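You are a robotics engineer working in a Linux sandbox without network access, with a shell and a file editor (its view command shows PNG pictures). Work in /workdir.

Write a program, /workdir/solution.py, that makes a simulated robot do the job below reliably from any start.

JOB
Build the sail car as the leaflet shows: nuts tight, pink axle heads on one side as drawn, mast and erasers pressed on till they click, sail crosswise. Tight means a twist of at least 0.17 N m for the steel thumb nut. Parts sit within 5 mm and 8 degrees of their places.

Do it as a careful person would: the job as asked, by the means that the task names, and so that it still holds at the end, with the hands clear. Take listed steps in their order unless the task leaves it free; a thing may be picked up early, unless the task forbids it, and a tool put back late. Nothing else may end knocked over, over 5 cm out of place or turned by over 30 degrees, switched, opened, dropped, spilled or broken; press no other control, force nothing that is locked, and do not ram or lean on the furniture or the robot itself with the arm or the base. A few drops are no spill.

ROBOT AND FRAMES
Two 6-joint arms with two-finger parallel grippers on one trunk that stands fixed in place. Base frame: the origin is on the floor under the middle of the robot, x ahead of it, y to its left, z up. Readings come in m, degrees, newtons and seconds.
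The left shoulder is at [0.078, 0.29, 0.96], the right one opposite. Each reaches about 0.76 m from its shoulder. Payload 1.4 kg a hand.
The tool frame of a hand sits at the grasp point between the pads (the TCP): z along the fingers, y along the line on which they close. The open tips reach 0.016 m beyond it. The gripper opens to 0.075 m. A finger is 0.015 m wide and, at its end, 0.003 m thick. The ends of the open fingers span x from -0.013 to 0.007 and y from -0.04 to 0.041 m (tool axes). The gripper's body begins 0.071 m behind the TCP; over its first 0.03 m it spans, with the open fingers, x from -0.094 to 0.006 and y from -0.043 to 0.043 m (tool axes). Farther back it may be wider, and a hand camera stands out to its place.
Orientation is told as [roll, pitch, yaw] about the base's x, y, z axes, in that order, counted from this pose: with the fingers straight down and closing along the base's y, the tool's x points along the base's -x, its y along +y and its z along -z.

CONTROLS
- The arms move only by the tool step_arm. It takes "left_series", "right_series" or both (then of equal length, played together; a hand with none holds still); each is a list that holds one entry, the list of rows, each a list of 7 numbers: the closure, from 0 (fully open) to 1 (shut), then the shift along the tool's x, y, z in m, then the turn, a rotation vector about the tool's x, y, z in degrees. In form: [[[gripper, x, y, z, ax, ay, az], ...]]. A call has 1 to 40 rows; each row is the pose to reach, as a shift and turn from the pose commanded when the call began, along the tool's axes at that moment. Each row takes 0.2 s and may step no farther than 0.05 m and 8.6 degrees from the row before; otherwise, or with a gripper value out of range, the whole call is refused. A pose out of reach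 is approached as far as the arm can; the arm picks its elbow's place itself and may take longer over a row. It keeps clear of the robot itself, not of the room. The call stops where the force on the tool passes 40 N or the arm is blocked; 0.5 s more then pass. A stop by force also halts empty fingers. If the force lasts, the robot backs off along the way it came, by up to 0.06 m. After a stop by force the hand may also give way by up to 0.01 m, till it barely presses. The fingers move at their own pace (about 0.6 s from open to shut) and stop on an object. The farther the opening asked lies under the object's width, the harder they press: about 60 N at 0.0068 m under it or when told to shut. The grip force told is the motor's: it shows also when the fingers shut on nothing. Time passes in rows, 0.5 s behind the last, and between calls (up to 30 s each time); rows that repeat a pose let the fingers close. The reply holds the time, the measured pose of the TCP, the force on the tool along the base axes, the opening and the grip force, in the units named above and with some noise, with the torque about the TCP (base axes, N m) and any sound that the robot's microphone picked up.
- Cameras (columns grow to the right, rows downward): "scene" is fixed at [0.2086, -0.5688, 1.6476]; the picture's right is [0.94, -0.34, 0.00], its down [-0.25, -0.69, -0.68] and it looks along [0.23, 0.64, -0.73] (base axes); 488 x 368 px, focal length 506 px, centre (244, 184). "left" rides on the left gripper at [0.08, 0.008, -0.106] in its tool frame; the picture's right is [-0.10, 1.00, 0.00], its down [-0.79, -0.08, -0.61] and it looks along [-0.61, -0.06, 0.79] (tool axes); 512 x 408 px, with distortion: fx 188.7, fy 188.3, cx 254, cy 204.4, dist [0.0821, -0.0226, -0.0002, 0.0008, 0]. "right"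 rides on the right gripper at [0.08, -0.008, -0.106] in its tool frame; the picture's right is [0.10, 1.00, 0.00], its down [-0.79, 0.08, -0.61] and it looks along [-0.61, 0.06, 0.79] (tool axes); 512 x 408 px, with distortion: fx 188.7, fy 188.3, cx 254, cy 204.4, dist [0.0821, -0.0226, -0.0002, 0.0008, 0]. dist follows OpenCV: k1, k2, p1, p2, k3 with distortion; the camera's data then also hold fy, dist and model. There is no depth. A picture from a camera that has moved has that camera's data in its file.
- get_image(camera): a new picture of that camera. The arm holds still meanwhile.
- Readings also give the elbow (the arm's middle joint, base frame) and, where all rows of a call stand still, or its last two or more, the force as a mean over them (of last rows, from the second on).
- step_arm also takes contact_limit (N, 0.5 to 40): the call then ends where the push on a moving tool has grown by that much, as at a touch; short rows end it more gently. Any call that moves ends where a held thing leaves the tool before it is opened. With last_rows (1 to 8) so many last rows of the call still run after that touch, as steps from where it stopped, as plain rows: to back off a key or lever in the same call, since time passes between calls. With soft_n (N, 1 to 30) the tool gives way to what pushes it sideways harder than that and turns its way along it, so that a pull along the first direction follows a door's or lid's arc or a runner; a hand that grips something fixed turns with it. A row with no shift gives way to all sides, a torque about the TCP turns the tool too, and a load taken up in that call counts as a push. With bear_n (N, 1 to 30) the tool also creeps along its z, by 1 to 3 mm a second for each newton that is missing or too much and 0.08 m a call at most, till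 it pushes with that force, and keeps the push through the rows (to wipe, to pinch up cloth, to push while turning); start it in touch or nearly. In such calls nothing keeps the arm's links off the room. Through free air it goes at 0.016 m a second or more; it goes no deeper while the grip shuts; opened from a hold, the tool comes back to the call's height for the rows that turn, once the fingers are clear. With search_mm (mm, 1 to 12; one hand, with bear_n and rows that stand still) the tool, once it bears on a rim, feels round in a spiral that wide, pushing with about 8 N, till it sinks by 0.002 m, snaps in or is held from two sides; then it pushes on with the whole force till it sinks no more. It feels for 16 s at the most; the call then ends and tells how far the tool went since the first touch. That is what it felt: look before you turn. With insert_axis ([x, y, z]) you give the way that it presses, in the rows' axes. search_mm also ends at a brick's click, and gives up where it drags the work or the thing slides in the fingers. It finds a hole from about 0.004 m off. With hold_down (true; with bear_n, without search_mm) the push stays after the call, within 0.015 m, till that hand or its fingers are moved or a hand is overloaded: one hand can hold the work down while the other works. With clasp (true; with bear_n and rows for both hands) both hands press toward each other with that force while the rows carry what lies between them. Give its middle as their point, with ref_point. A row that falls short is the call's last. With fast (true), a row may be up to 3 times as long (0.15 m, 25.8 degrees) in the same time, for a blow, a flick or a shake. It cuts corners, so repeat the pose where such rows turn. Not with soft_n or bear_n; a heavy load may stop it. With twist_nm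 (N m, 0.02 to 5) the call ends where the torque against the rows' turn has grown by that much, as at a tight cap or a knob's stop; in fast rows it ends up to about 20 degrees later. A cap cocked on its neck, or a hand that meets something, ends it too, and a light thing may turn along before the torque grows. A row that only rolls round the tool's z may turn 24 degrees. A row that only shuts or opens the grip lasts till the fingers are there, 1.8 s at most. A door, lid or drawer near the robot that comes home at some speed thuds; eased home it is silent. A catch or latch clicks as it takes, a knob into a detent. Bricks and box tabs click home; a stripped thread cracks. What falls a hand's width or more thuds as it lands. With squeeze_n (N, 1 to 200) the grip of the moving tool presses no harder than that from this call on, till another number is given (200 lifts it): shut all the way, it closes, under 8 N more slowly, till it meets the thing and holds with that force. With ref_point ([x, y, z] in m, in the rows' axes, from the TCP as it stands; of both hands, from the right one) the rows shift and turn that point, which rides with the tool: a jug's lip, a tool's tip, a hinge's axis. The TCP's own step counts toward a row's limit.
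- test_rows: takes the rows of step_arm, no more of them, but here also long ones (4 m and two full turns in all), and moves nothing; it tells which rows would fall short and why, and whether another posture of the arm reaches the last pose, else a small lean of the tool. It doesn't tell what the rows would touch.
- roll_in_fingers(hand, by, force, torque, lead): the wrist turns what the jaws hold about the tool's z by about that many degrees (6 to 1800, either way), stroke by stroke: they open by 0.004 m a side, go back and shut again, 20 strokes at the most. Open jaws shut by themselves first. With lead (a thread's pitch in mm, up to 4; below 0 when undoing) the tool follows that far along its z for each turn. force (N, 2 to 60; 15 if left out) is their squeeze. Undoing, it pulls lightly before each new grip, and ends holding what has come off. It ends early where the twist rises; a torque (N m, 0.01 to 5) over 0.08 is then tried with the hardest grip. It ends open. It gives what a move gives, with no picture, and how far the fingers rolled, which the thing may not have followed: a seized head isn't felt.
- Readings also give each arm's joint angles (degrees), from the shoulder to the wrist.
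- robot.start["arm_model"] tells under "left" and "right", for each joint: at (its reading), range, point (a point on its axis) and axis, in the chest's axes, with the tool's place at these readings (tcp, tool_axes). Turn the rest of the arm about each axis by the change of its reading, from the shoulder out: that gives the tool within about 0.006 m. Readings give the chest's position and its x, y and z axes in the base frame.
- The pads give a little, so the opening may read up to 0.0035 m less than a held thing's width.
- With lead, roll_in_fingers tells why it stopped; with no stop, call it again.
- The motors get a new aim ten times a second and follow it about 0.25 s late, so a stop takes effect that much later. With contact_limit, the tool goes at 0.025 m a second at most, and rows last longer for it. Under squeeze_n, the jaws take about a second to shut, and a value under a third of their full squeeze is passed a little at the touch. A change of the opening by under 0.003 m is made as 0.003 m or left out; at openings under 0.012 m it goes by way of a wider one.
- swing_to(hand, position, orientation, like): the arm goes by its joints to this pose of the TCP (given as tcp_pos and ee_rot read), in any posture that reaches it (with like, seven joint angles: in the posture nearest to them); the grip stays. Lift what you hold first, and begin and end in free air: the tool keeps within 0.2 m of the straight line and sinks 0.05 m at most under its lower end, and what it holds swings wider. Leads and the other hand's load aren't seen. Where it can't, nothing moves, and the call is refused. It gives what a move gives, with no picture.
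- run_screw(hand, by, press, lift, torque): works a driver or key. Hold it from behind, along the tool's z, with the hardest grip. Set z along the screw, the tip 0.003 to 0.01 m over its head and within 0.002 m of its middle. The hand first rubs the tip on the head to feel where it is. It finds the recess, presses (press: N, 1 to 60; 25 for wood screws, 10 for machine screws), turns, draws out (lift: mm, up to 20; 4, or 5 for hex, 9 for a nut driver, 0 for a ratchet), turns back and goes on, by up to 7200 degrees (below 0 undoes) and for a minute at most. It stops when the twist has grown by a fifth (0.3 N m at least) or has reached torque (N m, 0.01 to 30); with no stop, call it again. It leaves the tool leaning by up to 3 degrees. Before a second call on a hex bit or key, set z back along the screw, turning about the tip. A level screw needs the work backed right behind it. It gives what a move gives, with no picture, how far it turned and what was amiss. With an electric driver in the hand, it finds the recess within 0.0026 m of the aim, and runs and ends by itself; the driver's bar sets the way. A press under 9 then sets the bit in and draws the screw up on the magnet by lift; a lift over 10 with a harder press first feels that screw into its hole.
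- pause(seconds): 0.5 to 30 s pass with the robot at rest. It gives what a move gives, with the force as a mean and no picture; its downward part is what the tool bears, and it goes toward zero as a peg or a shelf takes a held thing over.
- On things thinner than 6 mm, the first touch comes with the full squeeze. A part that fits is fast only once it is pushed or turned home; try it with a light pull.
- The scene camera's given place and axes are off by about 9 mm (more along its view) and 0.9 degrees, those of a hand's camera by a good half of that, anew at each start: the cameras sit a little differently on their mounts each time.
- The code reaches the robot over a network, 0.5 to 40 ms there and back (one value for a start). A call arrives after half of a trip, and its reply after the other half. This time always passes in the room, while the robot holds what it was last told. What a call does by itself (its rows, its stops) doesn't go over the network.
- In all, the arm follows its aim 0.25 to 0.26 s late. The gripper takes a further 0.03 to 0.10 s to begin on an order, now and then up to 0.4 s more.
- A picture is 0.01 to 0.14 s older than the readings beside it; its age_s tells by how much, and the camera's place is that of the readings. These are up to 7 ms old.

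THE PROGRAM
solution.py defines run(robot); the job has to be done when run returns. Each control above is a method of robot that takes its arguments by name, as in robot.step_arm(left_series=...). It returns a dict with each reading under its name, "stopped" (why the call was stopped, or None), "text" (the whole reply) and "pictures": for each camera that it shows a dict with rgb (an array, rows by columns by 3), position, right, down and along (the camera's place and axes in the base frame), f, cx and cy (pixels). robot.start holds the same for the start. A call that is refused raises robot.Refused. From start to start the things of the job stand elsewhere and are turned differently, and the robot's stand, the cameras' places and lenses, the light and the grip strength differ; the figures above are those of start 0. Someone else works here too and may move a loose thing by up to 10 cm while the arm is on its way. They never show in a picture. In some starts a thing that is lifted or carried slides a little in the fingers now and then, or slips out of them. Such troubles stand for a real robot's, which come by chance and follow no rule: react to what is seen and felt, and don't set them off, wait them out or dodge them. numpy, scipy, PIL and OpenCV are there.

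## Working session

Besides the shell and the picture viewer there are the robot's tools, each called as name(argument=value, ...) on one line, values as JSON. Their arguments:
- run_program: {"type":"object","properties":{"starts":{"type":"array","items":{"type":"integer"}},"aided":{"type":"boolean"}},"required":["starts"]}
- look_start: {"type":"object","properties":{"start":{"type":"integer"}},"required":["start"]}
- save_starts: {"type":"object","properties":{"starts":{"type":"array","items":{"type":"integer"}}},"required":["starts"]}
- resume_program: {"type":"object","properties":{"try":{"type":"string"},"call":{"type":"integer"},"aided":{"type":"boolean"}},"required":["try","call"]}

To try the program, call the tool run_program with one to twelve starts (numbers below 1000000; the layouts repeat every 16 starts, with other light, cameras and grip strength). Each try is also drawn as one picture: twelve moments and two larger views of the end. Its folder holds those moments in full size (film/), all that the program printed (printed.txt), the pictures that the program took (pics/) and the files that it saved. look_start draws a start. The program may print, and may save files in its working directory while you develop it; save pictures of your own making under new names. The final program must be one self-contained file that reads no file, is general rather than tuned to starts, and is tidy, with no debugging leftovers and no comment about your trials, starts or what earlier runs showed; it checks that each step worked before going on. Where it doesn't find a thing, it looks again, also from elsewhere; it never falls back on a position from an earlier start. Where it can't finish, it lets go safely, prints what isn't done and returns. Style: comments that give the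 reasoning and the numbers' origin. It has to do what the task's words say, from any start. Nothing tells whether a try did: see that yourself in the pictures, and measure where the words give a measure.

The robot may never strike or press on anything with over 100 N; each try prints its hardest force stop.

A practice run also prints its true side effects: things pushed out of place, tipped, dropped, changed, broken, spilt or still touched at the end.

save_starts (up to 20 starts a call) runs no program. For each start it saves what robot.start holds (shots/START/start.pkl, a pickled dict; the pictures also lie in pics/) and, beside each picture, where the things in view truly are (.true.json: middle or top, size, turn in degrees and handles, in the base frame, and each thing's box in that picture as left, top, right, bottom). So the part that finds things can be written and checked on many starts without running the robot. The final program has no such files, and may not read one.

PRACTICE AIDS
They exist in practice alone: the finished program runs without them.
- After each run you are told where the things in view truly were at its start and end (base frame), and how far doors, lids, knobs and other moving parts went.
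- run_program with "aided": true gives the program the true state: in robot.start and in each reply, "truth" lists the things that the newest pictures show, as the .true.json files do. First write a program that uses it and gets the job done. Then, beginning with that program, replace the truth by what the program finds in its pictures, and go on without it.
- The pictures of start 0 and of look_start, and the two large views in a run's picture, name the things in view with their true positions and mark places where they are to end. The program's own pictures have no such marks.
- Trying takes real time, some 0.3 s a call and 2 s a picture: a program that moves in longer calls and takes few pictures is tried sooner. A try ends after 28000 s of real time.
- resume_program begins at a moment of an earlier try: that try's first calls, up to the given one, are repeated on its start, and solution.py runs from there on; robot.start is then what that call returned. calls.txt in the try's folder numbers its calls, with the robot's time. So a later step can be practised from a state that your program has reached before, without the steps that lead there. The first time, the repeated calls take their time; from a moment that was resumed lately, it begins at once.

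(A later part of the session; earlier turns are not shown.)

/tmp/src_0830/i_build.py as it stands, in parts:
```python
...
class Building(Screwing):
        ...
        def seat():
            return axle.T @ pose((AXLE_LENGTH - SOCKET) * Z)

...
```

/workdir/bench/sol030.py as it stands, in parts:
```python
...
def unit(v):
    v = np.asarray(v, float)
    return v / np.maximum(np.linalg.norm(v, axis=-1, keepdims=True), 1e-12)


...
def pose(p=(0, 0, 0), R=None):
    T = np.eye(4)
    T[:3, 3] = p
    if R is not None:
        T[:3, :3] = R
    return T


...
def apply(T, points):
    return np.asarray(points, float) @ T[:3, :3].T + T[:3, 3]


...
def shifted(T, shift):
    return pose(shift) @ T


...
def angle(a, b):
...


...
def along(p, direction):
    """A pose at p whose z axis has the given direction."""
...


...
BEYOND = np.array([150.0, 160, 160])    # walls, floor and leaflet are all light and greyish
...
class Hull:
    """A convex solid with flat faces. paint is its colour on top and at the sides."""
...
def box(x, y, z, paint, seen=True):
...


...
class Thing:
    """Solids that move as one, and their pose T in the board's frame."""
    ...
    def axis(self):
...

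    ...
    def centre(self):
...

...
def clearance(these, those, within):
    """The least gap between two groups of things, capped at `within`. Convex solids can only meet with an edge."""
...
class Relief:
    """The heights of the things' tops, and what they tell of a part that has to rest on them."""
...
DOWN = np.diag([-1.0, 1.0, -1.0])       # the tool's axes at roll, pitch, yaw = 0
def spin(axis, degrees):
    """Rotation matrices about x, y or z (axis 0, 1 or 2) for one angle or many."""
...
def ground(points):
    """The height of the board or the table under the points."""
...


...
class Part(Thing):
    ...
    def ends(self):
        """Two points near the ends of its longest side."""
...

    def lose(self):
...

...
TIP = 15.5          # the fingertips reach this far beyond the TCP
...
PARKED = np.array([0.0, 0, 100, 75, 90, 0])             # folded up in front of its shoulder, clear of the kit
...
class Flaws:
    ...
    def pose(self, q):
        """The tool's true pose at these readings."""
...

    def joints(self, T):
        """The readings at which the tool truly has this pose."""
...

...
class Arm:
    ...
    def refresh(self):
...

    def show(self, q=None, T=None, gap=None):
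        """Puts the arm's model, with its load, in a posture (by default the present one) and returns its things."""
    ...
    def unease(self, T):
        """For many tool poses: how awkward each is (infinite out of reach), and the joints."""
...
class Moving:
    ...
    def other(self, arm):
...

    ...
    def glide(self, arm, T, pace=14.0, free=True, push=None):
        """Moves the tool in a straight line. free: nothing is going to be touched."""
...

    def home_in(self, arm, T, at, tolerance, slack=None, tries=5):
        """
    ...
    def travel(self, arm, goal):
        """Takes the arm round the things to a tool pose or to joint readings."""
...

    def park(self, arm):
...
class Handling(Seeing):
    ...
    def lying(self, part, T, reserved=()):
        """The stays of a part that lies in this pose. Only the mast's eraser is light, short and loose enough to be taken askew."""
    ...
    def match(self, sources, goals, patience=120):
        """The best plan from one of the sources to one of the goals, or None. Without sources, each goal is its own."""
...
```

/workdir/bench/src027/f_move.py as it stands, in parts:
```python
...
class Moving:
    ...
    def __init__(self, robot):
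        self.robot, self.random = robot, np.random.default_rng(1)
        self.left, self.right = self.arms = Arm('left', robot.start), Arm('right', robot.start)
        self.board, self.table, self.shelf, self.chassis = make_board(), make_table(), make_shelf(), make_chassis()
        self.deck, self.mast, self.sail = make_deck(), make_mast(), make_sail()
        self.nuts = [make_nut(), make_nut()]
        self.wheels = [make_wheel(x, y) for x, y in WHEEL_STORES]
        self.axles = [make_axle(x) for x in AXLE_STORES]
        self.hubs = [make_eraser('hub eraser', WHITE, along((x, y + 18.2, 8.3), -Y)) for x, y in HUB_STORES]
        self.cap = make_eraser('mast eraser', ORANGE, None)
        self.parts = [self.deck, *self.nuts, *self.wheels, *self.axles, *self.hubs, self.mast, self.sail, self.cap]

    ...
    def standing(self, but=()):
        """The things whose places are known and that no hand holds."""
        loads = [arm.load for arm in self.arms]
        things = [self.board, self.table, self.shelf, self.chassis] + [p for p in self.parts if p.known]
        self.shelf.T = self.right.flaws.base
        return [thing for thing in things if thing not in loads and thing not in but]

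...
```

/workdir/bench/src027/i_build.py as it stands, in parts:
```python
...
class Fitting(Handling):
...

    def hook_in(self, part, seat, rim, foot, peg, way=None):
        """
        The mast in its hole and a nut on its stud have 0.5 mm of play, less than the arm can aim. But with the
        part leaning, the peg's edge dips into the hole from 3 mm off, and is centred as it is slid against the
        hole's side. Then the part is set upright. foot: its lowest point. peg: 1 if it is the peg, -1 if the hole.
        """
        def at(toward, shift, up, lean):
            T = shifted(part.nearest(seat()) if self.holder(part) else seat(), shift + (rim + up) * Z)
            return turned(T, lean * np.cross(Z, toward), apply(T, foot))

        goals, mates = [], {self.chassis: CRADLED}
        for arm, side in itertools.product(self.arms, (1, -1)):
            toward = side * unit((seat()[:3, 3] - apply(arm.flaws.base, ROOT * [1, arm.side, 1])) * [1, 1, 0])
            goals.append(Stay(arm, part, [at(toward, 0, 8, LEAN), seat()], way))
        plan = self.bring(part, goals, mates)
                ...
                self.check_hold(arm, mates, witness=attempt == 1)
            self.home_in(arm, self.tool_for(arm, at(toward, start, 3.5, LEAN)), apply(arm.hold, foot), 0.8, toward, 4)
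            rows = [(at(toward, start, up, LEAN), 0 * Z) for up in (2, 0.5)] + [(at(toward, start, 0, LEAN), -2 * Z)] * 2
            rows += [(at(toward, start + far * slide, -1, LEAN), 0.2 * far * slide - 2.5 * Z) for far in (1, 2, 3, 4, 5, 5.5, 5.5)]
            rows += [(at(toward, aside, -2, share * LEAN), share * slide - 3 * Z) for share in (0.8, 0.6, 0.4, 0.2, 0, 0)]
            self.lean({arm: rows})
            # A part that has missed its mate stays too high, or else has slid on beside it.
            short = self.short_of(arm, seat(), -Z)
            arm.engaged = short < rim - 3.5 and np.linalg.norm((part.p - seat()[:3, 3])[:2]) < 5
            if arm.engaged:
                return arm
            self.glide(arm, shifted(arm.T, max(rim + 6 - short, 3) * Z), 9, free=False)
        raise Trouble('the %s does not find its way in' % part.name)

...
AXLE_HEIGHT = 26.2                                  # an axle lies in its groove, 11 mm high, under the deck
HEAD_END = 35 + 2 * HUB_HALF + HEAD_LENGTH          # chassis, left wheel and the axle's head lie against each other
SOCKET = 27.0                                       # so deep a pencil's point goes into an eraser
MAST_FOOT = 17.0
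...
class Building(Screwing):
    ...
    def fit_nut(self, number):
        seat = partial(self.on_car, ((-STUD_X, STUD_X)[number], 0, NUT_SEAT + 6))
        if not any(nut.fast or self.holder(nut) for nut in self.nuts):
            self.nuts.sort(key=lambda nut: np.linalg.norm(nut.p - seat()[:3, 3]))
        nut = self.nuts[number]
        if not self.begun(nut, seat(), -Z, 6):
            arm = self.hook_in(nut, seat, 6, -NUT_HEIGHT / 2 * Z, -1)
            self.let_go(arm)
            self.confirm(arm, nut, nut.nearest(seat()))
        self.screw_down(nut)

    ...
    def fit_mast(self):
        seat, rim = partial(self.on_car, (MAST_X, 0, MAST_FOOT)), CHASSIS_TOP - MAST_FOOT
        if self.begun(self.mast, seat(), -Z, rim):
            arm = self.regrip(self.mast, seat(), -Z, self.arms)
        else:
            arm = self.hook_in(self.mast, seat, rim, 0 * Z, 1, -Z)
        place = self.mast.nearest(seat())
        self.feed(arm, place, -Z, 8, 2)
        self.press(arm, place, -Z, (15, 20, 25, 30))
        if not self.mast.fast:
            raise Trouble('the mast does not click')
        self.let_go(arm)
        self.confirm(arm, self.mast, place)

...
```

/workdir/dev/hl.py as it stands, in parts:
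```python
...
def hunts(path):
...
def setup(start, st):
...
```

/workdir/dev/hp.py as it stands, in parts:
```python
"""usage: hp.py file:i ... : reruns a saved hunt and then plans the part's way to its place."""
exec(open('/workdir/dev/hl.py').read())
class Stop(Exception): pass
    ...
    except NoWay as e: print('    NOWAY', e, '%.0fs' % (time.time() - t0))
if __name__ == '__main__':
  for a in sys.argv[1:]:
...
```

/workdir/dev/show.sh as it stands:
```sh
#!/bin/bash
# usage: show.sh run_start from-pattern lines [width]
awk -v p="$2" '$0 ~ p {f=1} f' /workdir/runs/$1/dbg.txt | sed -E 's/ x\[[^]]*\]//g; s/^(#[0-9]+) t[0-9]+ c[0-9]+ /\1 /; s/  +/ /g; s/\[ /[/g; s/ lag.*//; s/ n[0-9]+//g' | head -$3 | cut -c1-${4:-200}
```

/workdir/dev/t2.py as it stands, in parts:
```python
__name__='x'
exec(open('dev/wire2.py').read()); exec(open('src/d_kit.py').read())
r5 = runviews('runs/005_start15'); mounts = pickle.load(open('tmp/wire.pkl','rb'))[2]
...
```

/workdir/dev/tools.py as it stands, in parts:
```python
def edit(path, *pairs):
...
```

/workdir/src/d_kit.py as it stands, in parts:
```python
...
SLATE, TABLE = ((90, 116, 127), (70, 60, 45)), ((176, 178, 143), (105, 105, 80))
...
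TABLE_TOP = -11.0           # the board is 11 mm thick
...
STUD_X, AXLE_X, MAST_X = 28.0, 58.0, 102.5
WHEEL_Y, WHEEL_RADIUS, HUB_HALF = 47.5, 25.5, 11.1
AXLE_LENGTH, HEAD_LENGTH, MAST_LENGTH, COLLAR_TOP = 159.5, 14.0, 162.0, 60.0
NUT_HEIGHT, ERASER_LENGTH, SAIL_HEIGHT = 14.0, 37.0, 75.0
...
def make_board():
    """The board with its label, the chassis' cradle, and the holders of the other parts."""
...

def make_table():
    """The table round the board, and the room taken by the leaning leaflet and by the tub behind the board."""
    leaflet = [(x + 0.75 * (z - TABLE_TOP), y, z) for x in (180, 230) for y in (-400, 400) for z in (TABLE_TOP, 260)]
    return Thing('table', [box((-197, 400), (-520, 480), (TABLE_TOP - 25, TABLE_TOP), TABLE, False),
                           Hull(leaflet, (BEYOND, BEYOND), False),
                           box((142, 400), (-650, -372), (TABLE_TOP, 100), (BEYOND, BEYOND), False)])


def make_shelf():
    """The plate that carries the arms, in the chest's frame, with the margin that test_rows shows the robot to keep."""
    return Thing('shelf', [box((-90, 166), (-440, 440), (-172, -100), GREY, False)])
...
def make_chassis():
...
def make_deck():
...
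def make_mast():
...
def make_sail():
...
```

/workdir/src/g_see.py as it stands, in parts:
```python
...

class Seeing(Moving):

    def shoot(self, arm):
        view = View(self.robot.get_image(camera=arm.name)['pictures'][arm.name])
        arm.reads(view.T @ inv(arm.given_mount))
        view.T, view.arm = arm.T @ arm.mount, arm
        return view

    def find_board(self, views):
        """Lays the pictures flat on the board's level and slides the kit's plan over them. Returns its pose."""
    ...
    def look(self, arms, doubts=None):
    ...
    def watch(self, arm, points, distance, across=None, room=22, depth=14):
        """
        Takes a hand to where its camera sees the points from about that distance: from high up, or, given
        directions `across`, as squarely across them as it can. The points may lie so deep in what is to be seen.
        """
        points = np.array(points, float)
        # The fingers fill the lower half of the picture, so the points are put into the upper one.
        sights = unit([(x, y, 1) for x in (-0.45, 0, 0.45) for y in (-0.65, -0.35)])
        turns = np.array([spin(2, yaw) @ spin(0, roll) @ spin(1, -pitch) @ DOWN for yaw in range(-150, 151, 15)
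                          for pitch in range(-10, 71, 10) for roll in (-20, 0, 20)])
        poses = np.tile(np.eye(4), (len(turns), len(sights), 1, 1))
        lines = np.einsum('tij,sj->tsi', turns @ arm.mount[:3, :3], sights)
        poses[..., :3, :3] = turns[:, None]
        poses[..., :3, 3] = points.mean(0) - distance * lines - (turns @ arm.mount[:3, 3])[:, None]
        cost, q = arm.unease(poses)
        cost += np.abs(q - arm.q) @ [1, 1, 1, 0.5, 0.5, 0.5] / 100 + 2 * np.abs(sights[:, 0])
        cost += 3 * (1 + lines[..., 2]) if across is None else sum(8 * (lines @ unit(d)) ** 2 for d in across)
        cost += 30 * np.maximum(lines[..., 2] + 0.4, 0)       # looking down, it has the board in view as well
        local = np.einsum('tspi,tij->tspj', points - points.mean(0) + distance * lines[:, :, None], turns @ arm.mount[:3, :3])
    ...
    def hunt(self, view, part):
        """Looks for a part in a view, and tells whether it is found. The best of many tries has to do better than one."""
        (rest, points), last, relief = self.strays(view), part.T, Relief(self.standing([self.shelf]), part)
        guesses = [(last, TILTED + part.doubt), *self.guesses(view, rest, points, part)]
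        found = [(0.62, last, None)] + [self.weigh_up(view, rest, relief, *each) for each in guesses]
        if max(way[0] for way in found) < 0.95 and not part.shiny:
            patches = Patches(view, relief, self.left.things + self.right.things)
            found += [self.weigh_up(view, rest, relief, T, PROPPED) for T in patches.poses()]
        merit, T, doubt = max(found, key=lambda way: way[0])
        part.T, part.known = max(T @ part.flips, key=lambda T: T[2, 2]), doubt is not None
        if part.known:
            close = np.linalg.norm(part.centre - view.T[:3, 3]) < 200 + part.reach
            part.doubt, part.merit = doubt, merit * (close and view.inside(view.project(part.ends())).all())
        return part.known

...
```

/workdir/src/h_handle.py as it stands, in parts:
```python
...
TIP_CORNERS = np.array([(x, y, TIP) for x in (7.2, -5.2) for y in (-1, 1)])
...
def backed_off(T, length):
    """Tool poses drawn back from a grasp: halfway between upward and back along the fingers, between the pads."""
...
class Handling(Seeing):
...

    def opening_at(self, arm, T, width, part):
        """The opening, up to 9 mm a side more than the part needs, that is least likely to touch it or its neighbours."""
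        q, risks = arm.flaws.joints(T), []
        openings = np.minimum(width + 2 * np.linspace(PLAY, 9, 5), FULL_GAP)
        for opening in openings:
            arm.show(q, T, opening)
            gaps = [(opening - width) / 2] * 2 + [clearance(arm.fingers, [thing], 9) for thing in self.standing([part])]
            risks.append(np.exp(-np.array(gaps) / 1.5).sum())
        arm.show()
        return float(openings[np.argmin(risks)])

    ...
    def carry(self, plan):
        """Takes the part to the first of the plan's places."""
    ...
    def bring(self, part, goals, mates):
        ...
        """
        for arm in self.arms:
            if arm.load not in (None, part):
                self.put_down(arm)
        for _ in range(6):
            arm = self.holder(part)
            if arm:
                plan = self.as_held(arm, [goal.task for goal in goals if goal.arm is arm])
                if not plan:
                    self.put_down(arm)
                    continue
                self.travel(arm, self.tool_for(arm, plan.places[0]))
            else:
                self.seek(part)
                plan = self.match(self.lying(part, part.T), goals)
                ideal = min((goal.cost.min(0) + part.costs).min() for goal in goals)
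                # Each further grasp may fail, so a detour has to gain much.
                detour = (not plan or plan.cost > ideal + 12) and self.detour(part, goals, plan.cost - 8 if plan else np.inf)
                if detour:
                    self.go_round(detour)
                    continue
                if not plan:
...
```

```bash
cd /workdir; python - <<'E'
import sys; sys.path.insert(0,'dev')
from tools import *
edit('src/d_kit.py',('''def make_table():
    """The table round the board, and the room taken by the leaning leaflet and by the tub behind the board."""
    leaflet = [(x + 0.75 * (z - TABLE_TOP), y, z) for x in (180, 230) for y in (-400, 400) for z in (TABLE_TOP, 260)]
    return Thing('table', [box((-197, 400), (-520, 480), (TABLE_TOP - 25, TABLE_TOP), TABLE, False),
                           Hull(leaflet, (BEYOND, BEYOND), False),
                           box((142, 400), (-650, -372), (TABLE_TOP, 100), (BEYOND, BEYOND), False)])
''','''def make_table():
    return Thing('table', [box((-197, 400), (-520, 480), (TABLE_TOP - 25, TABLE_TOP), TABLE, False)])


def make_backdrop():
    """The room that is left to the leaning leaflet and to the tub behind the board."""
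    leaflet = [(x + 0.75 * (z - TABLE_TOP), y, z) for x in (180, 230) for y in (-400, 400) for z in (TABLE_TOP, 260)]
    return Thing('backdrop', [Hull(leaflet, (BEYOND, BEYOND), False),
                              box((142, 400), (-650, -372), (TABLE_TOP, 100), (BEYOND, BEYOND), False)])
'''))
edit('src/f_move.py',('''        self.board, self.table, self.shelf, self.chassis = make_board(), make_table(), make_shelf(), make_chassis()
        self.deck, self.mast, self.sail = make_deck(), make_mast(), make_sail()
''','''        self.board, self.table, self.backdrop, self.shelf = make_board(), make_table(), make_backdrop(), make_shelf()
        self.chassis, self.deck, self.mast, self.sail = make_chassis(), make_deck(), make_mast(), make_sail()
'''),('[self.board, self.table, self.shelf, self.chassis] + [p','[self.board, self.table, self.backdrop, self.shelf, self.chassis] + [p'))
edit('src/g_see.py',("Relief(self.standing([self.shelf]), part)","Relief(self.standing([self.shelf, self.backdrop]), part)"))
edit('src/i_build.py',("def hook_in(self, part, seat, rim, foot, peg, way=None):","def hook_in(self, part, seat, rim, foot, peg, beside, way=None):"),
("""Then the part is set upright. foot: its lowest point. peg: 1 if it is the peg, -1 if the hole.
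""","""Then the part is set upright. foot: its lowest point. peg: 1 if it is the peg, -1 if the hole.
        beside: so far off its seat it could have gone down past its mate.
"""),
("np.linalg.norm((part.p - seat()[:3, 3])[:2]) < 5","np.linalg.norm((part.p - seat()[:3, 3])[:2]) < beside"),
("self.hook_in(nut, seat, 6, -NUT_HEIGHT / 2 * Z, -1)","self.hook_in(nut, seat, 6, -NUT_HEIGHT / 2 * Z, -1, 5)"),
("self.hook_in(self.mast, seat, rim, 0 * Z, 1, -Z)","self.hook_in(self.mast, seat, rim, 0 * Z, 1, 16, -Z)"))
E
cat dev/lib.py | head -30; cat mk.sh
cat > dev/gb.py <<'E'
"""usage: gb.py kind n [seed]: share of random resting places from which a part can be taken at all."""
exec(open('/workdir/dev/hl.py').read())
def scene(kind, name='b207'):
    start, hs = hunts(f'/workdir/bench/hunts/{name}.pkl'); c, v, _ = setup(start, hs[0])
    for a in c.arms: a.q = PARKED.copy(); a.load = None; a.refresh()
    order = ['deck', 'nut', 'wheel', 'axle', 'hub', 'mast', 'sail', 'cap']; k = order.index(kind)
    for p in c.parts:
        p.known = p.store is not None; p.fitted = p.fast = False
        if p.known: p.T = p.store
    def put(p, T): p.T, p.known, p.fitted = T, True, True
    if k > 0: put(c.deck, pose((0, 0, 36)))
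    if k > 1: [put(n, pose((s * 28, 0, 47))) for n, s in zip(c.nuts, (-1, 1))]
    if k > 2: [put(w, along((x, y, WHEEL_RADIUS), Y)) for w, (x, y) in zip(c.wheels, itertools.product((-58, 58), (-47.5, 47.5)))]
    if k > 3: [put(a, along((x, HEAD_END, AXLE_HEIGHT), -Y)) for a, x in zip(c.axles, (-58, 58))]
    if k > 4: [put(a, along((x, HEAD_END - AXLE_LENGTH + SOCKET, AXLE_HEIGHT), -Y)) for a, x in zip(c.hubs, (-58, 58))]
    if k > 5: put(c.mast, pose((MAST_X, 0, MAST_FOOT)))
    if k > 6: put(c.sail, pose((MAST_X, 0, MAST_FOOT + COLLAR_TOP)))
    return c, {'deck': c.deck, 'nut': c.nuts[0], 'wheel': c.wheels[0], 'axle': c.axles[0], 'hub': c.hubs[0], 'mast': c.mast, 'sail': c.sail, 'cap': c.cap}[kind]
AREA = {'deck': ((-140, 40), (-300, 0)), 'nut': ((-140, 140), (-150, 150)), 'wheel': ((-110, 110), (-320, 320)), 'axle': ((-140, 140), (90, 300)), 'hub': ((-60, 140), (-320, -60)),
        'mast': ((0, 170), (-250, 100)), 'sail': ((0, 150), (-330, 0)), 'cap': ((-140, 150), (-200, 200))}
def samples(c, p, kind, n, seed):
    rng = np.random.default_rng(seed); p.known = False; things = c.standing([c.shelf])
    while n:
        rest = p.rests[-1] if kind in ('wheel', 'sail') else p.rests[rng.integers(len(p.rests))]
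        T = pose(R=spin(2, rng.uniform(0, 360))) @ rest
        xy = np.array([rng.uniform(*AREA[kind][0]), rng.uniform(*AREA[kind][1]), 0])
        T = shifted(T, xy - apply(T, p.middle) * [1, 1, 0]); p.T = shifted(T, 0.7 * Z)
        if clearance([p], things, 1) > 0: n -= 1; p.T, p.known, p.stored = T, True, False; yield T
if __name__ == '__main__':
  for kind in sys.argv[1].split(','):
    c, p = scene(kind); bad = []; t0 = time.time(); n = int(sys.argv[2])
    for T in samples(c, p, kind, n, int(sys.argv[3]) if len(sys.argv) > 3 else 0):
        if not c.match(None, c.lying(p, p.T), 400): bad.append((*p.centre[:2].round().astype(int).tolist(), int(np.degrees(np.arctan2(p.axis[1], p.axis[0]))), int(angle(p.axis, Z))))
    print(kind, '%d/%d' % (len(bad), n), '%.0fs' % (time.time() - t0), bad, flush=True)
E
./mk.sh dev/full.py; (timeout 550 python dev/gb.py hub,nut,deck,cap 40 > tmp/g1.txt 2>&1 &) ; timeout 550 python dev/gb.py wheel,axle,mast,sail 40; cat tmp/g1.txt
```

```text
import glob, pickle, sys, time
for _f in sorted(glob.glob('/workdir/src/[a-i]_*.py')): exec(compile(open(_f).read(), _f, 'exec'))
np.set_printoptions(precision=2, suppress=True, linewidth=170)
CENTRE={0:(.498,.095),2:(.498,.095),3:(.498,.095),12:(.498,.095),1:(.498,.045),7:(.498,.045),9:(.498,.045),10:(.498,.045),4:(.498,-.005),11:(.498,-.005),5:(.448,.045),6:(.448,.095),13:(.448,.095),15:(.448,.095),8:(.448,-.005),14:(.448,.145)}
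import json
def truth(s, name):
    out=[]
    for cam in ('scene','left','right'):
        for t in json.load(open(f'/workdir/shots/{s%16}/pics/000_{cam}.true.json'))['things']:
            if name in t['name'] and not any(np.allclose(t['centre'],o['centre'],atol=0.002) for o in out): out.append(t)
    return out
def board_of(s, p): return (np.array(p)-np.r_[CENTRE[s%16],.751])*1000
def runviews(run):
    log=pickle.load(open(f'{run}/log.pkl','rb'))
    ps=[o['pictures'][k['camera']] for n,k,o in log if n=='get_image'][-4:]
    out=[]
    for p,(n,T,A) in zip(ps,pickle.load(open(f'{run}/views.pkl','rb'))):
        v=View(p); v.T=T; out.append((n,v,A))
    return out
def load_cp(path, cls=None):
    st = pickle.load(open('/workdir/' + path, 'rb'))
    class R:
        class Refused(Exception): pass
        start = st['start']
    c = (cls or Building)(R()); c.chassis.T = st['chassis']
    for p, d in zip(c.parts, st['parts']): p.__dict__.update(d); p.fitted = bool(p.fitted)
    for a, d in zip(c.arms, st['arms']):
        a.flaws.__dict__.update(d.pop('flaws')); n = d.pop('load'); a.__dict__.update(d)
        a.load = None if n is None else c.parts[n]; a.refresh()
    return c
#!/bin/bash
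# usage: mk.sh [dev files...]  -> solution.py
cd /workdir; cat src/[a-i]_*.py dev/rec.py dev/dbg.py "$@" > solution.py; python -m py_compile solution.py
wheel 1/40 2s [(90, -292, 146, 15)]
axle 0/40 5s []
mast 4/40 8s [(149, -230, 86, 91), (156, -205, -84, 91), (145, -201, -92, 91), (147, -155, 95, 91)]
sail 11/40 2s [(110, -95, 149, 90), (139, -242, -71, 90), (146, -74, 175, 90), (104, -100, 82, 90), (96, -107, 127, 90), (100, -328, 41, 90), (86, -114, 117, 90), (124, -117, 90, 90), (107, -96, 135, 90), (124, -105, 62, 90), (115, -324, 102, 90)]
hub 4/40 6s [(66, -79, 37, 90), (87, -135, 149, 90), (43, -78, -87, 90), (75, -269, 67, 90)]
nut 3/40 6s [(121, -138, 159, 180), (115, -137, 146, 180), (124, -112, -107, 180)]
deck 0/40 1s []
```

```bash
cd /workdir; cat tmp/g1.txt | tail -1; dev/show.sh 030_start209 "DROPPED sail" 200 170 | grep -v '^#[0-9]* step_arm' | grep -v ' home ' | head -36; grep -h "DROPPED" -A2 runs/028_start*/dbg.txt runs/029_start*/dbg.txt runs/030_start*/dbg.txt | grep -v '!!!' | grep -v '^--' | sed -E 's/^#[0-9]+ t[0-9]+ c[0-9]+ //; s/  +/ /g' | cut -c1-110 | paste - - | cut -c1-150 | grep -v "wheel\|deck" | head -40
```

```text
cap 2/40 9s [(133, -54, 71, 90), (97, 51, 148, 90)]
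#81 DROPPED sail row 5 gap 0.0
#81 !!! Slip dropped on purpose _ti2<_send<follow<travel<carry<_carry
#82 TRUTH sail [139 -112 37] y-123.0 t0
#82 === STEP 14 the sail go 1
#83 grip right 32.5 gap 32.0
#85 checkpoint seek85
#87 L17 r 0.79
#87 hunt sail True 0.99 [138.8 -112.3 37.6] [-0. 0. 1.] True
#87 FOUND sail [138.8 -112.3 37.6] [-0. 0. 1.]
#87 TAKE sail right cost 4.5 z src [0.47 0.73 -0.5 ] dst [0.66 0.56 -0.5 ] at [103.2 -0.5 77.5] g [0. -7. 66.9] q [30. 49. 74. -0. 81. -5.]
#89 L18 r 0.81 | sail 0.65/0.65 t0.67 p[138.6 -112.2 0.2] z[0. 0. 1.] E[0 0 1]
#89 L19 r 0.81 | sail 0.66/0.00 t0.67 p[138.6 -112.2 0.2] z[0. 0. 1.] E[0 0 1]
#96 grip right 0 10 gap 14.5
#99 L20 r 0.83 | sail 0.87/0.87 t0.50 p[101.6 0.7 191. ] z[0. 0. 1.] E[0 -1 0] | mast 0.91/0.91 t0.79 p[103.4 -0.6 17.4] z[0. 0. 1.] E[0 0 0]
#102 L21 l 0.00 r 0.79 | sail 0.94/0.94 t0.91 p[102.1 1.2 191.8] z[0. 0. 1.] E[0 -1 0] | mast 0.91/0.91 t0.75 p[103.4 -0.6 17.5] z[0. -0.01 1. ] E[0 0 0]
#105 L22 r 0.83 | sail 0.87/0.87 t0.50 p[103.1 -0.4 191.3] z[0. 0. 1.] E[0 -1 1] | mast 0.90/0.90 t0.78 p[103.4 -0.6 17.5] z[0. -0.01 1. ] E[0 0 0]
#108 L23 l 0.00 r 0.84 | sail 0.95/0.95 t0.93 p[102.9 -0.7 191.6] z[0. 0. 1.] E[0 -1 1] | mast 0.90/0.90 t0.76 p[103.4 -0.7 17.5] z[0. -0.01 1. ] E[0 0 1]
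#114 short r 95.8 [0.1 -0.8 95.8] [0.1 0. 0.1]
#114 short r 95.8 [0.1 -0.8 95.8] [0.1 0. 0.1]
#115 short r 83.2 [0. -0.8 83.2] [0.1 0. 0. ]
#116 short r 68.7 [0. -0.5 68.7] [0. 0.1 0.1]
#117 short r 53.5 [0. -0.2 53.5] [0. 0.1 0. ]
#118 short r 38.4 [-0.1 -0.5 38.4] [0. 0.1 0. ]
#119 short r 22.7 [0.1 0.2 22.7] [0. 0.1 0. ]
#120 short r 7.0 [0.3 -0.1 7. ] [0. 0.1 0. ]
#121 short r 1.1 [0.8 0.4 1.1] [0.2 -0.2 0.1]
#122 TRUTH sail [104 0 115] y-140.0 t1 | board [0 0 8] y-90.0 t0 | leaflet [330 -75 122] y-78.0 t0
#123 grip right 32.5 gap 32.5
#125 L24 r 0.74 | sail 0.61/0.61 t0.80 p[103.5 -1.6 77.7] z[-0.01 0. 1. ] E[-1 -2 0]
#125 L25 r 0.74 | sail 0.55/0.00 t0.80 p[103.5 -1.6 77.7] z[-0.01 0. 1. ] E[-1 -2 0]
#126 TRUTH sail [104 0 115] y-140.0 t0
#126 checkpoint 14
#126 === STEP 15 the sail crosswise go 0
#126 TURN sail [-0.5 -0.1 -0.2 0.4 0.3 50.5] ('left', array([0.77, 0.01, -0.64]))
#129 L26 l 0.86 | sail 0.92/0.92 t0.94 p[103.6 -0.3 77.6] z[-0.01 0. 1. ] E[-1 0 0]
#131 grip left 66 gap 66.0
DROPPED mast eraser row 1 gap 0.0	 TRUTH eraser [85 83 8] y157.0 t90
DROPPED mast row 3 gap 0.0	 TRUTH pencil [ 12 -141 7] y-148.0 t92 | eraser [ 1 98 8] y150.0 t90 | chassis [17 0 33] y-90.0 t0
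DROPPED mast eraser row 3 gap 0.0	 TRUTH eraser [110 -89 8] y-127.0 t90
DROPPED mast eraser row 5 gap 0.0	 TRUTH eraser [41 82 8] y-3.0 t90
DROPPED mast row 3 gap 0.0	 TRUTH pencil [107 -64 25] y-148.0 t75 | eraser [ 10 104 8] y60.0 t90 | chassis [17 0 33] y-90.0 t0
DROPPED mast eraser row 1 gap 0.0	 TRUTH eraser [ 22 -78 8] y-104.0 t90
DROPPED mast row 4 gap 9.4	 TRUTH pencil [ 120 -170 81] y-90.0 t0 | eraser [ 84 -148 8] y90.0 t90 | chassis [18 0 33] y-90.0 t0
DROPPED mast row 5 gap 0.0	 TRUTH pencil [155 -7 5] y-45.0 t99 | eraser [-115 -4 8] y120.0 t90 | chassis [18 0 33] y-90.0 t0
DROPPED sail row 1 gap 0.8	 TRUTH sail [ 120 -275 37] y-88.0 t0
DROPPED mast eraser row 5 gap 0.0	 TRUTH pencil [103 1 98] y-82.0 t0 | eraser [-137 6 8] y-78.0 t90 | chassis [18 0 33] y-90.0 t0
DROPPED hub eraser row 3 gap 0.0	 TRUTH pencil [-57 -2 26] y180.0 t90 | pencil [58 -3 26] y-180.0 t90 | eraser [ 50 -190 8] y90.0 t90 | eraser 
DROPPED hub eraser row 3 gap 0.0	 TRUTH pencil [-57 -8 26] y-180.0 t90 | pencil [58 -3 26] y-180.0 t90 | eraser [ 96 -178 8] y-180.0 t90 | eras
DROPPED mast row 6 gap 0.0	 TRUTH pencil [84 -9 37] y19.0 t90 | eraser [-15 -75 8] y169.0 t90 | chassis [17 0 33] y-90.0 t0
DROPPED mast row 3 gap 0.0	 TRUTH pencil [ 60 -126 17] y-135.0 t100 | eraser [40 75 8] y-24.0 t90 | chassis [17 0 33] y-90.0 t0
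DROPPED sail row 5 gap 0.0	 TRUTH sail [ 139 -112 37] y-123.0 t0
DROPPED hub eraser row 6 gap 0.0	 TRUTH pencil [-58 -1 26] y0.0 t90 | pencil [59 -6 26] y179.0 t90 | eraser [ 50 -190 8] y90.0 t90 | eraser [ -
DROPPED hub eraser row 4 gap 1.0	 TRUTH pencil [-58 -7 26] y0.0 t90 | pencil [59 -5 26] y-180.0 t90 | eraser [ 84 -159 8] y91.0 t90 | eraser [-
DROPPED mast row 5 gap 8.3	 TRUTH pencil [102 -47 80] y-53.0 t12 | eraser [ 50 -112 8] y-29.0 t90 | chassis [17 0 33] y-90.0 t0
DROPPED mast row 3 gap 0.0	 TRUTH pencil [210 -50 -4] y-1.0 t92 | eraser [-79 -78 8] y159.0 t90 | chassis [17 0 33] y-90.0 t0
```

```bash
cd /workdir; sed -n 1,231p src/e_arm.py | cut -c1-165 | sed -n 95,231p; grep -n "def clearance" -A32 src/b_vision.py
```

```text
        self.postures = np.array([fix[0] for fix in self.fixes])
        rest = np.kron([self.likeness(q) for q in self.postures], self.NEAR)
        rest += block_diag(*[fix[2] + self.ANEW for fix in self.fixes])
        for _ in range(3 if len(self.fixes) < 4 else 1):
            poses, slopes = zip(*[self.slope(q) for q in self.postures])
            self.slopes = np.vstack(slopes)
            misses = np.concatenate([offset(T, fix[1]) for T, fix in zip(poses, self.fixes)])
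            self.inverse = np.linalg.inv(self.slopes * self.PRIOR @ self.slopes.T + rest)
            weights = self.inverse @ (misses + self.slopes @ self.x)
            self.x, self.weights = self.PRIOR * (weights @ self.slopes), weights.reshape(-1, 6)

    def doubt(self, q):
        """The covariance of pose(q), in the tool's frame."""
        slope = self.slope(q)[1]
        shared = slope * self.PRIOR @ self.slopes.T + np.kron(self.likeness(q), self.NEAR)
        return slope * self.PRIOR @ slope.T + self.NEAR + self.ANEW - shared @ self.inverse @ shared.T


class Arm:
    """
    q: the joints as read. aim: as last told; only roughly known while adrift. T: the tool's true pose.
    load, hold, width: the part in the hand, its pose in the tool and its width between the pads.
    engaged: it sits on or in its mate, and can be let go.
    shunned: the postures in which the present step has gone wrong. cast: its camera's colour cast.
    """

    def __init__(self, name, start):
        self.name, self.side = name, 1 if name == 'left' else -1
        self.chest = pose(1000 * np.asarray(start['chest position']), np.array(start['chest axes']).T)
        self.flaws = Flaws(self.side, self.chest)
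        self.palm, self.fingers = make_palm(self.side), [make_finger(-1), make_finger(1)]
        self.links = [make_link(FORE, 34), make_link(WRIST - 10, 36), make_link(0, 38)]
        self.hand = [self.palm] + self.fingers
        self.body, self.adrift = self.hand + self.links, False
        self.load, self.hold, self.width, self.engaged, self.shunned = None, None, 0, False, []
        self.take(start)
        self.aim, self.droop, self.opening, self.cast = self.q, np.zeros(6), FULL_GAP, np.zeros(3)
        self.mount = self.given_mount = inv(self.read) @ View(start['pictures'][name]).T

    def take(self, reply):
        R = Rotation.from_euler('xyz', reply[self.name + '_ee_rot'], degrees=True).as_matrix() @ DOWN
        self.gap = 1000 * reply[self.name + '_finger_gap']
        self.reads(pose(1000 * np.asarray(reply[self.name + '_tcp_pos']), R))

    def reads(self, T):
        self.read, self.q = T, solve_joints(inv(self.chest) @ T, self.side)[0]
        self.refresh()

    def refresh(self):
        self.T = self.flaws.pose(self.q)
        self.show()

    def show(self, q=None, T=None, gap=None):
        """Puts the arm's model, with its load, in a posture (by default the present one) and returns its things."""
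        if q is None:
            q, T = self.q, self.T
        points, _, flange = chain(self.flaws.bent(q), self.side)
        base = self.flaws.base
        points, T = apply(base, points), base @ flange if T is None else T
        self.palm.T = T
        for finger, outward in zip(self.fingers, (-1, 1)):
            finger.T = T @ pose(outward * (self.gap if gap is None else gap) / 2 * Y)
        for link, a, b in zip(self.links, points[2:], points[3:]):
            link.T = along(a, b - a)
        if self.load:
            self.load.T = T @ self.hold
        return self.things

    @property
    def things(self):
        return self.body + ([self.load] if self.load else [])

    def rows(self, aims):
        """step_arm's rows for a series of joint aims."""
        origin, closure = chain(self.aim, self.side)[2], float(np.clip(1 - self.opening / FULL_GAP, 0, 1))
        steps = [offset(origin, chain(q, self.side)[2]) for q in aims]
        return [[closure, *map(float, step[:3] / 1000), *map(float, step[3:])] for step in steps]

    def paced(self, corners, pace=45.0, degrees=8.0):
        """Joint aims, a row apart, through the corners; a row goes `pace` mm or so many degrees at the most."""
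        corners = np.array(corners)
        fine = np.vstack([corners[:1]] + [np.linspace(a, b, 2 + int(np.abs(b - a).max() / 3))[1:]
                                          for a, b in zip(corners, corners[1:])])
        poses = [chain(q, self.side)[2] for q in fine]
        steps = np.array([offset(A, B) for A, B in zip(poses, poses[1:])])
        lengths = np.maximum(np.linalg.norm(steps[:, :3], axis=1) / pace, np.linalg.norm(steps[:, 3:], axis=1) / degrees)
        way = np.r_[0, np.cumsum(lengths + 1e-9)]
        # A soft arm swings, so the speed builds up and dies down over two rows.
        for n in itertools.count(1):
            speed = np.minimum(1, np.minimum(np.arange(1, n + 1), np.arange(n, 0, -1)) / 2.5)
            if speed.sum() >= way[-1]:
                at = np.cumsum(speed) / speed.sum() * way[-1]
                return list(np.array([np.interp(at, way, column) for column in fine.T]).T)

    def strain(self, q, force, at):
        """By how many degrees the joints' aims must lead, for a point `at` of the tool to push with this force."""
        J = jacobian(self.flaws.bent(q), self.side, at)[:3]
        return np.degrees(np.degrees(J.T @ (self.flaws.base[:3, :3].T @ force)) / 1000 / STIFFNESS)

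    def give(self, q, way, point):
        """For one posture or many: by how many mm the tool's aim must lead for each newton of a push along `way` at the point."""
        (points, axes, tcp, _), base = skeleton(q, self.side), self.flaws.base
        torques = np.cross(axes, apply(inv(base), point) - points) @ (way @ base[:3, :3]) / 1000
        return np.linalg.norm(np.einsum('j...,j...i,j->...i', torques, np.cross(axes, tcp - points), 1 / STIFFNESS), axis=-1)

    def unease(self, T):
        """For many tool poses: how awkward each is (infinite out of reach), and the joints."""
        q, spare = self.flaws.many_joints(T)
        margin = np.minimum(q - LOWEST, HIGHEST - q).min(-1)
        cost = (np.maximum(45 - spare, 0) / 20) ** 2 + (np.maximum(20 - margin, 0) / 10) ** 2
        cost += ((q[..., 4] - 90) / 70) ** 2 + (q[..., 5] / 150) ** 2
        for posture in self.shunned:
            cost += 3 * np.exp(-(((q - posture) / [8, 8, 12, 15, 15, 25]) ** 2).sum(-1))
        # A nearly straight arm sticks: it needs 10 mm to spare, which bends the elbow by 22 degrees.
        return np.where((spare > 10) & (margin > 4), cost, np.inf), q

    def calibrate(self, views):
        """Finds the camera's place on the hand from the outline of the open fingers."""
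        points, runs = [], []
        for finger, corners in OUTLINE:
            corners = (np.array(corners) + finger * FULL_GAP / 2 * Y) * [1, self.side, 1]
            for a, b in zip(corners, corners[1:]):
                for share in np.linspace(0.08, 0.92, 4 + int(np.linalg.norm(b - a) / 2)):
                    points.append(a + share * (b - a))
                    runs.append(unit(b - a))
        points, runs = apply(inv(self.mount), points), np.array(runs) @ self.mount[:3, :3]
        run = views[0].pixels(points + 0.1 * runs) - views[0].pixels(points)
        dark_to_light = np.tile(weigh(np.full(3, 0.9)), (len(points), 1))
        sets = [Edges(view, points, self.side * unit(run[:, ::-1] * [-1, 1]), dark_to_light, np.ones(len(points)))
                for view in views]
        doubt = spread(3.5, 3.5, 5.5, 0.35, 0.35, 0.35)     # as the task gives it: 5 mm and half a degree
        start = guess(sets, lambda shifts, turns: [v.pixels((points - shifts[:, None]) @ turns) for v in views], doubt)
        x, _, hits = settle(lambda x: [v.pixels(apply(inv(nudge(x)), points)) for v in views], sets,
                            np.linalg.inv(doubt), (4, 3, 2, 1.5), start)
        if hits.mean() > 0.6:
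            self.mount = self.mount @ nudge(x)
        return hits.mean() > 0.6
193:def clearance(these, those, within):
194-    """The least gap between two groups of things, capped at `within`. Convex solids can only meet with an edge."""
195-    centres, reaches = np.array([b.centre for b in those]).reshape(-1, 3), np.array([b.reach for b in those])
196-    gap = within
197-    for a in these:
198-        wire = apply(a.T, a.wire)
199-        for i in np.flatnonzero(np.linalg.norm(centres - a.centre, axis=1) < reaches + a.reach + within):
200-            b = those[i]
201-            gap = min(gap, b.distance(wire, within), a.distance(apply(b.T, b.wire), within))
202-            if gap < -3:
203-                return gap
204-    return gap
205-
206-
207-def render(things, eye, rays, skip=None):
208-    """For each unit ray: the distance to the first solid, its colour, and the thing's number."""
209-    far, colour, owner = np.full(len(rays), np.inf), np.tile(BEYOND, (len(rays), 1)), np.full(len(rays), -1)
210-    for n, thing in enumerate(things):
211-        o, d = apply(inv(thing.T), eye), rays @ thing.T[:3, :3]
212-        to = thing.middles - o
213-        square = (to * to).sum(1) - thing.reaches ** 2
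214-        near = (to @ d.T) > np.where(square > 0, np.sqrt(np.abs(square)), -np.inf)[:, None]
215-        if skip is not None:
216-            own = np.flatnonzero(skip[0] == n)
217-            near[skip[1][own], own] = False
218-        for k in np.flatnonzero(near.any(1)):
219-            i = np.flatnonzero(near[k])
220-            t, normal = thing.solids[k].cast(o, d[i])
221-            first = t < far[i]
222-            i = i[first]
223-            top, side = np.array(thing.solids[k].paint, float)
224-            up = np.clip(normal[first] @ thing.T[2, :3], -0.4, 1)
225-            far[i], colour[i], owner[i] = t[first], side * (top / side) ** up[:, None], n
```

```bash
cd /workdir; python - <<'E'
import sys; sys.path.insert(0,'dev')
from tools import *
edit('src/h_handle.py',('''    def opening_at(self, arm, T, width, part):
''','''    def shifts(self, part):
        """Shifts along the board that take a part to where it can be gripped, the best first."""
        home, things, found = part.T, self.standing([part]), []
        for eighth in range(8):
            way, snag = spin(2, 45 * eighth) @ unit(np.subtract(*part.ends()) * [1, 1, 0] + 1e-3 * X), 0
            for length in range(10, 91, 10):
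                # It may be pushed over the lowest fences, but not over the board's edge.
                T = shifted(home, length * way)
                part.T = shifted(T, Z)
                snag = max(snag, -clearance([part], things, 0))
                if snag > 3 or ground(part.centre + 10 * way) < ground(apply(home, part.middle)):
                    break
                plan = length % 30 == 0 and self.match(None, self.lying(part, T), 20)
                if plan:
                    found.append((plan.cost + length / 20 + 3 * snag + eighth % 2 * part.reach / 20, length * way))
        part.T = home
        return [shift for _, shift in sorted(found, key=lambda way: way[0])]

    def behind(self, part, shift):
        """An arm, and its tool's pose 3 mm before the part, from which the shut fingers can give it this shift; or None."""
        way, bottom = unit(shift), apply(part.T, part.wire)[:, 2].min()
        tools = np.array([pose(part.centre * [1, 1, 0] + (bottom + rise) * Z - R @ [1, 0, TIP] + 6.2 * abs(R[2, 0]) * Z, R)
                          for rise in (2, 5, 8) for R in attitudes(30, 20)])
        # Best low down, with the flat of a finger, and not leaning over the part.
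        costs = (tools[:, 2, 3] - bottom) / 3 - 2 * np.abs(tools[:, :3, 1] @ way) + 8 * np.maximum(-tools[:, :3, 2] @ way, 0)
        costs = np.array([costs + np.maximum(*[arm.unease(pose(end) @ tools)[0] for end in (-part.reach * way, shift)])
                          for arm in self.arms])
        for n, i in zip(*np.unravel_index(np.argsort(costs, axis=None)[:min(300, np.isfinite(costs).sum())], costs.shape)):
            arm, T = self.arms[n], shifted(tools[i], -(part.reach + 15) * way)
            for _ in range(5):
                arm.show(PARKED, T, 0)
                T = shifted(T, (clearance(arm.hand, [part], 50) - 3) * way)
            things = self.standing([part]) + self.other(arm).show(PARKED)
            for tool in [shifted(T, share * shift) for share in np.linspace(0, 1.1, 8)] + [backed_off(T, 35)]:
                arm.show(arm.flaws.joints(tool), tool, 0)
                if clearance(arm.fingers, things, 1.2) < 1.2 or clearance([arm.palm] + arm.links, things, 10) < 10:
                    break
            else:
                if clearance(arm.hand, [part], 3) >= 3:
                    return arm, T
        return None

    def shove(self, part):
        """Pushes a part that no grasp fits with the shut fingertips. Tells whether there was a way to."""
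        for shift in self.shifts(part)[:6]:
            found = self.behind(part, shift)
            for arm in self.arms:
                arm.show()
            if found:
                (arm, T), before = found, part.centre
                self.park(self.other(arm))
                arm.opening = 1
                self.travel(arm, backed_off(T, 35))
                self.look([arm], {part: part.doubt})
                T = shifted(T, (part.centre - before) * [1, 1, 0])
                self.glide(arm, T, 9)
                self.home_in(arm, T, TIP * Z, 1.5, tries=3)
                part.T = shifted(part.T, shift)
                part.lose()
                self.glide(arm, shifted(T, shift + 3 * unit(shift)), 5, free=False)
                self.glide(arm, backed_off(shifted(arm.T, -4 * unit(shift)), 35), 12)
                return True
        return False

    def opening_at(self, arm, T, width, part):
'''),('''                if not plan:
                    break
                self.carry(plan)
''','''                if not plan:
                    if part.stored or not self.shove(part):
                        break
                    continue
                self.carry(plan)
'''))
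edit('src/g_see.py',('''        turns = np.array([spin(2, yaw) @ spin(0, roll) @ spin(1, -pitch) @ DOWN for yaw in range(-150, 151, 15)
                          for pitch in range(-10, 71, 10) for roll in (-20, 0, 20)])
''','''        turns = attitudes(15, 10)
'''),('''class Seeing(Moving):
''','''def attitudes(yaw_step, pitch_step):
    """Turns of the tool that an arm can mostly take, so many degrees apart."""
    return np.array([spin(2, yaw) @ spin(0, roll) @ spin(1, -pitch) @ DOWN for yaw in range(-150, 151, yaw_step)
                     for pitch in range(-10, 71, pitch_step) for roll in (-20, 0, 20)])


class Seeing(Moving):
'''))
edit('dev/gb.py',("if not c.match(None, c.lying(p, p.T), 400): bad.append((*p.centre[:2].round().astype(int).tolist(), int(np.degrees(np.arctan2(p.axis[1], p.axis[0]))), int(angle(p.axis, Z))))",
"""if not c.match(None, c.lying(p, p.T), 400):
            t1 = time.time(); ss = c.shifts(p); r = None
            for k, s in enumerate(ss[:6]):
                r = c.behind(p, s)
                if r: break
            bad.append(bool(r)); print('  ', kind, *p.centre[:2].round().astype(int), 'yaw', int(np.degrees(np.arctan2(p.axis[1], p.axis[0]))), 'tilt', int(angle(p.axis, Z)), len(ss), *((k, s.round(), r[0].name, 'tip', (r[1] @ [1, 0, TIP, 1])[:3].round() - p.centre.round() * [1, 1, 0], 'z', r[1][:3, 2].round(1)) if r else ['NONE']), '%.0fs' % (time.time() - t1), flush=True)"""),
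("time.time() - t0), bad, flush","time.time() - t0), 'shoved', sum(bad), flush"))
E
(timeout 550 python dev/gb.py hub,nut,cap,wheel 60 > tmp/g1.txt 2>&1 &) ; timeout 550 python dev/gb.py mast,sail 40; sleep 20; cat tmp/g1.txt
```

```text
   mast 149 -230 yaw 86 tilt 91 0 NONE 0s
   mast 156 -205 yaw -84 tilt 91 3 1 [19. 23.  0.] right tip [ -9. -11.  13.] z [ 0.7 -0.4 -0.6] 3s
   mast 145 -201 yaw -92 tilt 91 2 NONE 3s
   mast 147 -155 yaw 95 tilt 91 2 NONE 2s
mast 4/40 18s shoved 1
   sail 110 -95 yaw 149 tilt 90 3 NONE 7s
   sail 139 -242 yaw -71 tilt 90 1 0 [-27.  13.   0.] right tip [ 55. -28.  13.] z [ 0.7  0.4 -0.6] 1s
   sail 146 -74 yaw 175 tilt 90 2 NONE 2s
   sail 104 -100 yaw 82 tilt 90 0 NONE 0s
   sail 96 -107 yaw 127 tilt 90 4 0 [-24. -18.   0.] left tip [43. 34.  5.] z [ 0.5  0.  -0.9] 1s
   sail 100 -328 yaw 41 tilt 90 6 0 [-20.  22.   0.] right tip [ 32. -36.   9.] z [ 0.6  0.6 -0.6] 0s
   sail 86 -114 yaw 117 tilt 90 4 0 [-27. -14.   0.] right tip [46. 24.  8.] z [ 0.3  0.5 -0.8] 1s
   sail 124 -117 yaw 90 tilt 90 2 0 [-90.  -1.   0.] right tip [52.  0.  8.] z [ 0.5  0.3 -0.8] 1s
   sail 107 -96 yaw 135 tilt 90 4 0 [-42. -43.   0.] right tip [37. 38.  8.] z [ 0.5  0.3 -0.8] 2s
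   sail 124 -105 yaw 62 tilt 90 0 NONE 0s
   sail 115 -324 yaw 102 tilt 90 4 0 [-88. -20.   0.] right tip [51. 11.  6.] z [ 0.4  0.  -0.9] 0s
sail 11/40 18s shoved 7
   hub 66 -79 yaw 37 tilt 90 14 NONE 18s
   hub 87 -135 yaw 149 tilt 90 10 2 [-58. -15.   0.] left tip [26.  6.  6.] z [ 0.3 -0.2 -0.9] 9s
   hub 43 -78 yaw -87 tilt 90 11 NONE 16s
   hub 75 -269 yaw 67 tilt 90 4 0 [ 11. -28.   0.] right tip [-9. 21.  6.] z [ 0.3 -0.2 -0.9] 2s
   hub 133 -112 yaw 65 tilt 90 5 0 [-84. -32.   0.] left tip [27. 11.  8.] z [ 0.6 -0.  -0.8] 2s
```

```bash
cd /workdir; python - <<'E'
import sys; sys.path.insert(0,'dev')
from tools import *
edit('src/h_handle.py',('''        tools = np.array([pose(part.centre * [1, 1, 0] + (bottom + rise) * Z - R @ [1, 0, TIP] + 6.2 * abs(R[2, 0]) * Z, R)
                          for rise in (2, 5, 8) for R in attitudes(30, 20)])
        # Best low down, with the flat of a finger, and not leaning over the part.
        costs = (tools[:, 2, 3] - bottom) / 3 - 2 * np.abs(tools[:, :3, 1] @ way) + 8 * np.maximum(-tools[:, :3, 2] @ way, 0)
        costs = np.array([costs + np.maximum(*[arm.unease(pose(end) @ tools)[0] for end in (-part.reach * way, shift)])
                          for arm in self.arms])
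''','''        tools, costs = [], []
        for R, rise, aside in itertools.product(attitudes(30, 20), (2, 4.5, 7), (0, -0.5, 0.5) if part.reach > 50 else (0,)):
            tip = min(TIP_CORNERS * [1, 2.4, 1] @ R.T, key=lambda corner: corner[2])
            tools.append(pose(np.r_[part.centre[:2], bottom + rise] + aside * part.reach * np.cross(Z, way) - tip, R))
            # Best low down in the middle, with the flat of a finger, and not leaning over the part.
            costs.append(rise / 3 + 4 * abs(aside) - 2 * abs(R[:, 1] @ way) + 8 * max(-R[:, 2] @ way, 0))
        costs = np.array([costs + np.maximum(*[arm.unease(pose(end) @ tools)[0] for end in (-0.7 * part.reach * way, shift)])
                          for arm in self.arms])
'''),('''                if clearance(arm.hand, [part], 3) >= 3:
                    return arm, T
''','''                if clearance(arm.hand, [part], 3) >= 3 and (T @ [0, 0, TIP, 1])[:3] @ way < part.centre @ way:
                    return arm, T
'''))
E
(timeout 550 python dev/gb.py hub,nut,cap,wheel 60 > tmp/g1.txt 2>&1 &) ; timeout 550 python dev/gb.py mast,sail 40; sleep 100; cat tmp/g1.txt
```

```text
   mast 149 -230 yaw 86 tilt 91 0 NONE 1s
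   mast 156 -205 yaw -84 tilt 91 3 NONE 12s
   mast 145 -201 yaw -92 tilt 91 2 NONE 8s
   mast 147 -155 yaw 95 tilt 91 2 NONE 8s
mast 4/40 41s shoved 0
   sail 110 -95 yaw 149 tilt 90 3 0 [-29.  -7.   0.] right tip [61. 20.  6.] z [ 0.3  0.5 -0.8] 2s
   sail 139 -242 yaw -71 tilt 90 1 0 [-27.  13.   0.] right tip [ 37. -45.   4.] z [ 0.4 -0.  -0.9] 2s
   sail 146 -74 yaw 175 tilt 90 2 NONE 10s
   sail 104 -100 yaw 82 tilt 90 0 NONE 0s
   sail 96 -107 yaw 127 tilt 90 4 0 [-24. -18.   0.] left tip [25. 50.  6.] z [ 0.3 -0.2 -0.9] 3s
   sail 100 -328 yaw 41 tilt 90 6 0 [-20.  22.   0.] right tip [ 33. -31.  12.] z [ 0.6  0.6 -0.6] 1s
   sail 86 -114 yaw 117 tilt 90 4 0 [-27. -14.   0.] right tip [48. 18.  4.] z [ 0.4  0.  -0.9] 3s
   sail 124 -117 yaw 90 tilt 90 2 0 [-90.  -1.   0.] right tip [50.  6.  6.] z [ 0.3  0.5 -0.8] 1s
   sail 107 -96 yaw 135 tilt 90 4 0 [-42. -43.   0.] right tip [41. 38.  6.] z [ 0.5  0.3 -0.8] 5s
   sail 124 -105 yaw 62 tilt 90 0 NONE 0s
   sail 115 -324 yaw 102 tilt 90 4 0 [-88. -20.   0.] right tip [53.  5.  4.] z [ 0.3 -0.2 -0.9] 0s
sail 11/40 29s shoved 8
   hub 66 -79 yaw 37 tilt 90 14 NONE 26s
   hub 87 -135 yaw 149 tilt 90 10 2 [-58. -15.   0.] right tip [23. 11.  4.] z [ 0.3  0.2 -0.9] 10s
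   hub 43 -78 yaw -87 tilt 90 11 NONE 23s
   hub 75 -269 yaw 67 tilt 90 4 0 [ 11. -28.   0.] right tip [-3. 21.  6.] z [ 0.6 -0.  -0.8] 1s
   hub 133 -112 yaw 65 tilt 90 5 0 [-84. -32.   0.] left tip [29. 11.  6.] z [ 0.6 -0.  -0.8] 2s
   hub 96 -194 yaw -2 tilt 90 10 NONE 12s
hub 6/60 87s shoved 3
   nut 121 -138 yaw 159 tilt 180 7 NONE 10s
   nut 115 -137 yaw 146 tilt 180 8 3 [-59. -12.   0.] left tip [25.  3.  6.] z [ 0.5 -0.3 -0.8] 7s
   nut 124 -112 yaw -107 tilt 180 10 0 [-29.   9.   0.] left tip [24. -2.  4.] z [ 0.4 -0.  -0.9] 3s
   nut 116 -130 yaw -124 tilt 180 9 3 [-59. -11.   0.] right tip [22. 10.  4.] z [ 0.3  0.2 -0.9] 7s
nut 4/60 34s shoved 3
   cap 133 -54 yaw 71 tilt 90 3 NONE 5s
   cap 97 51 yaw 148 tilt 90 3 NONE 6s
   cap 71 -88 yaw 45 tilt 90 12 NONE 15s
cap 3/60 37s shoved 0
   wheel 90 -292 yaw 146 tilt 15 3 0 [-17. -25.   0.] right tip [24. 34. 10.] z [ 0.5  0.3 -0.8] 2s
wheel 1/60 5s shoved 1
[25. 36.  9.] z [ 0.3 -0.2 -0.9] 1s
wheel 1/60 4s shoved 1
```

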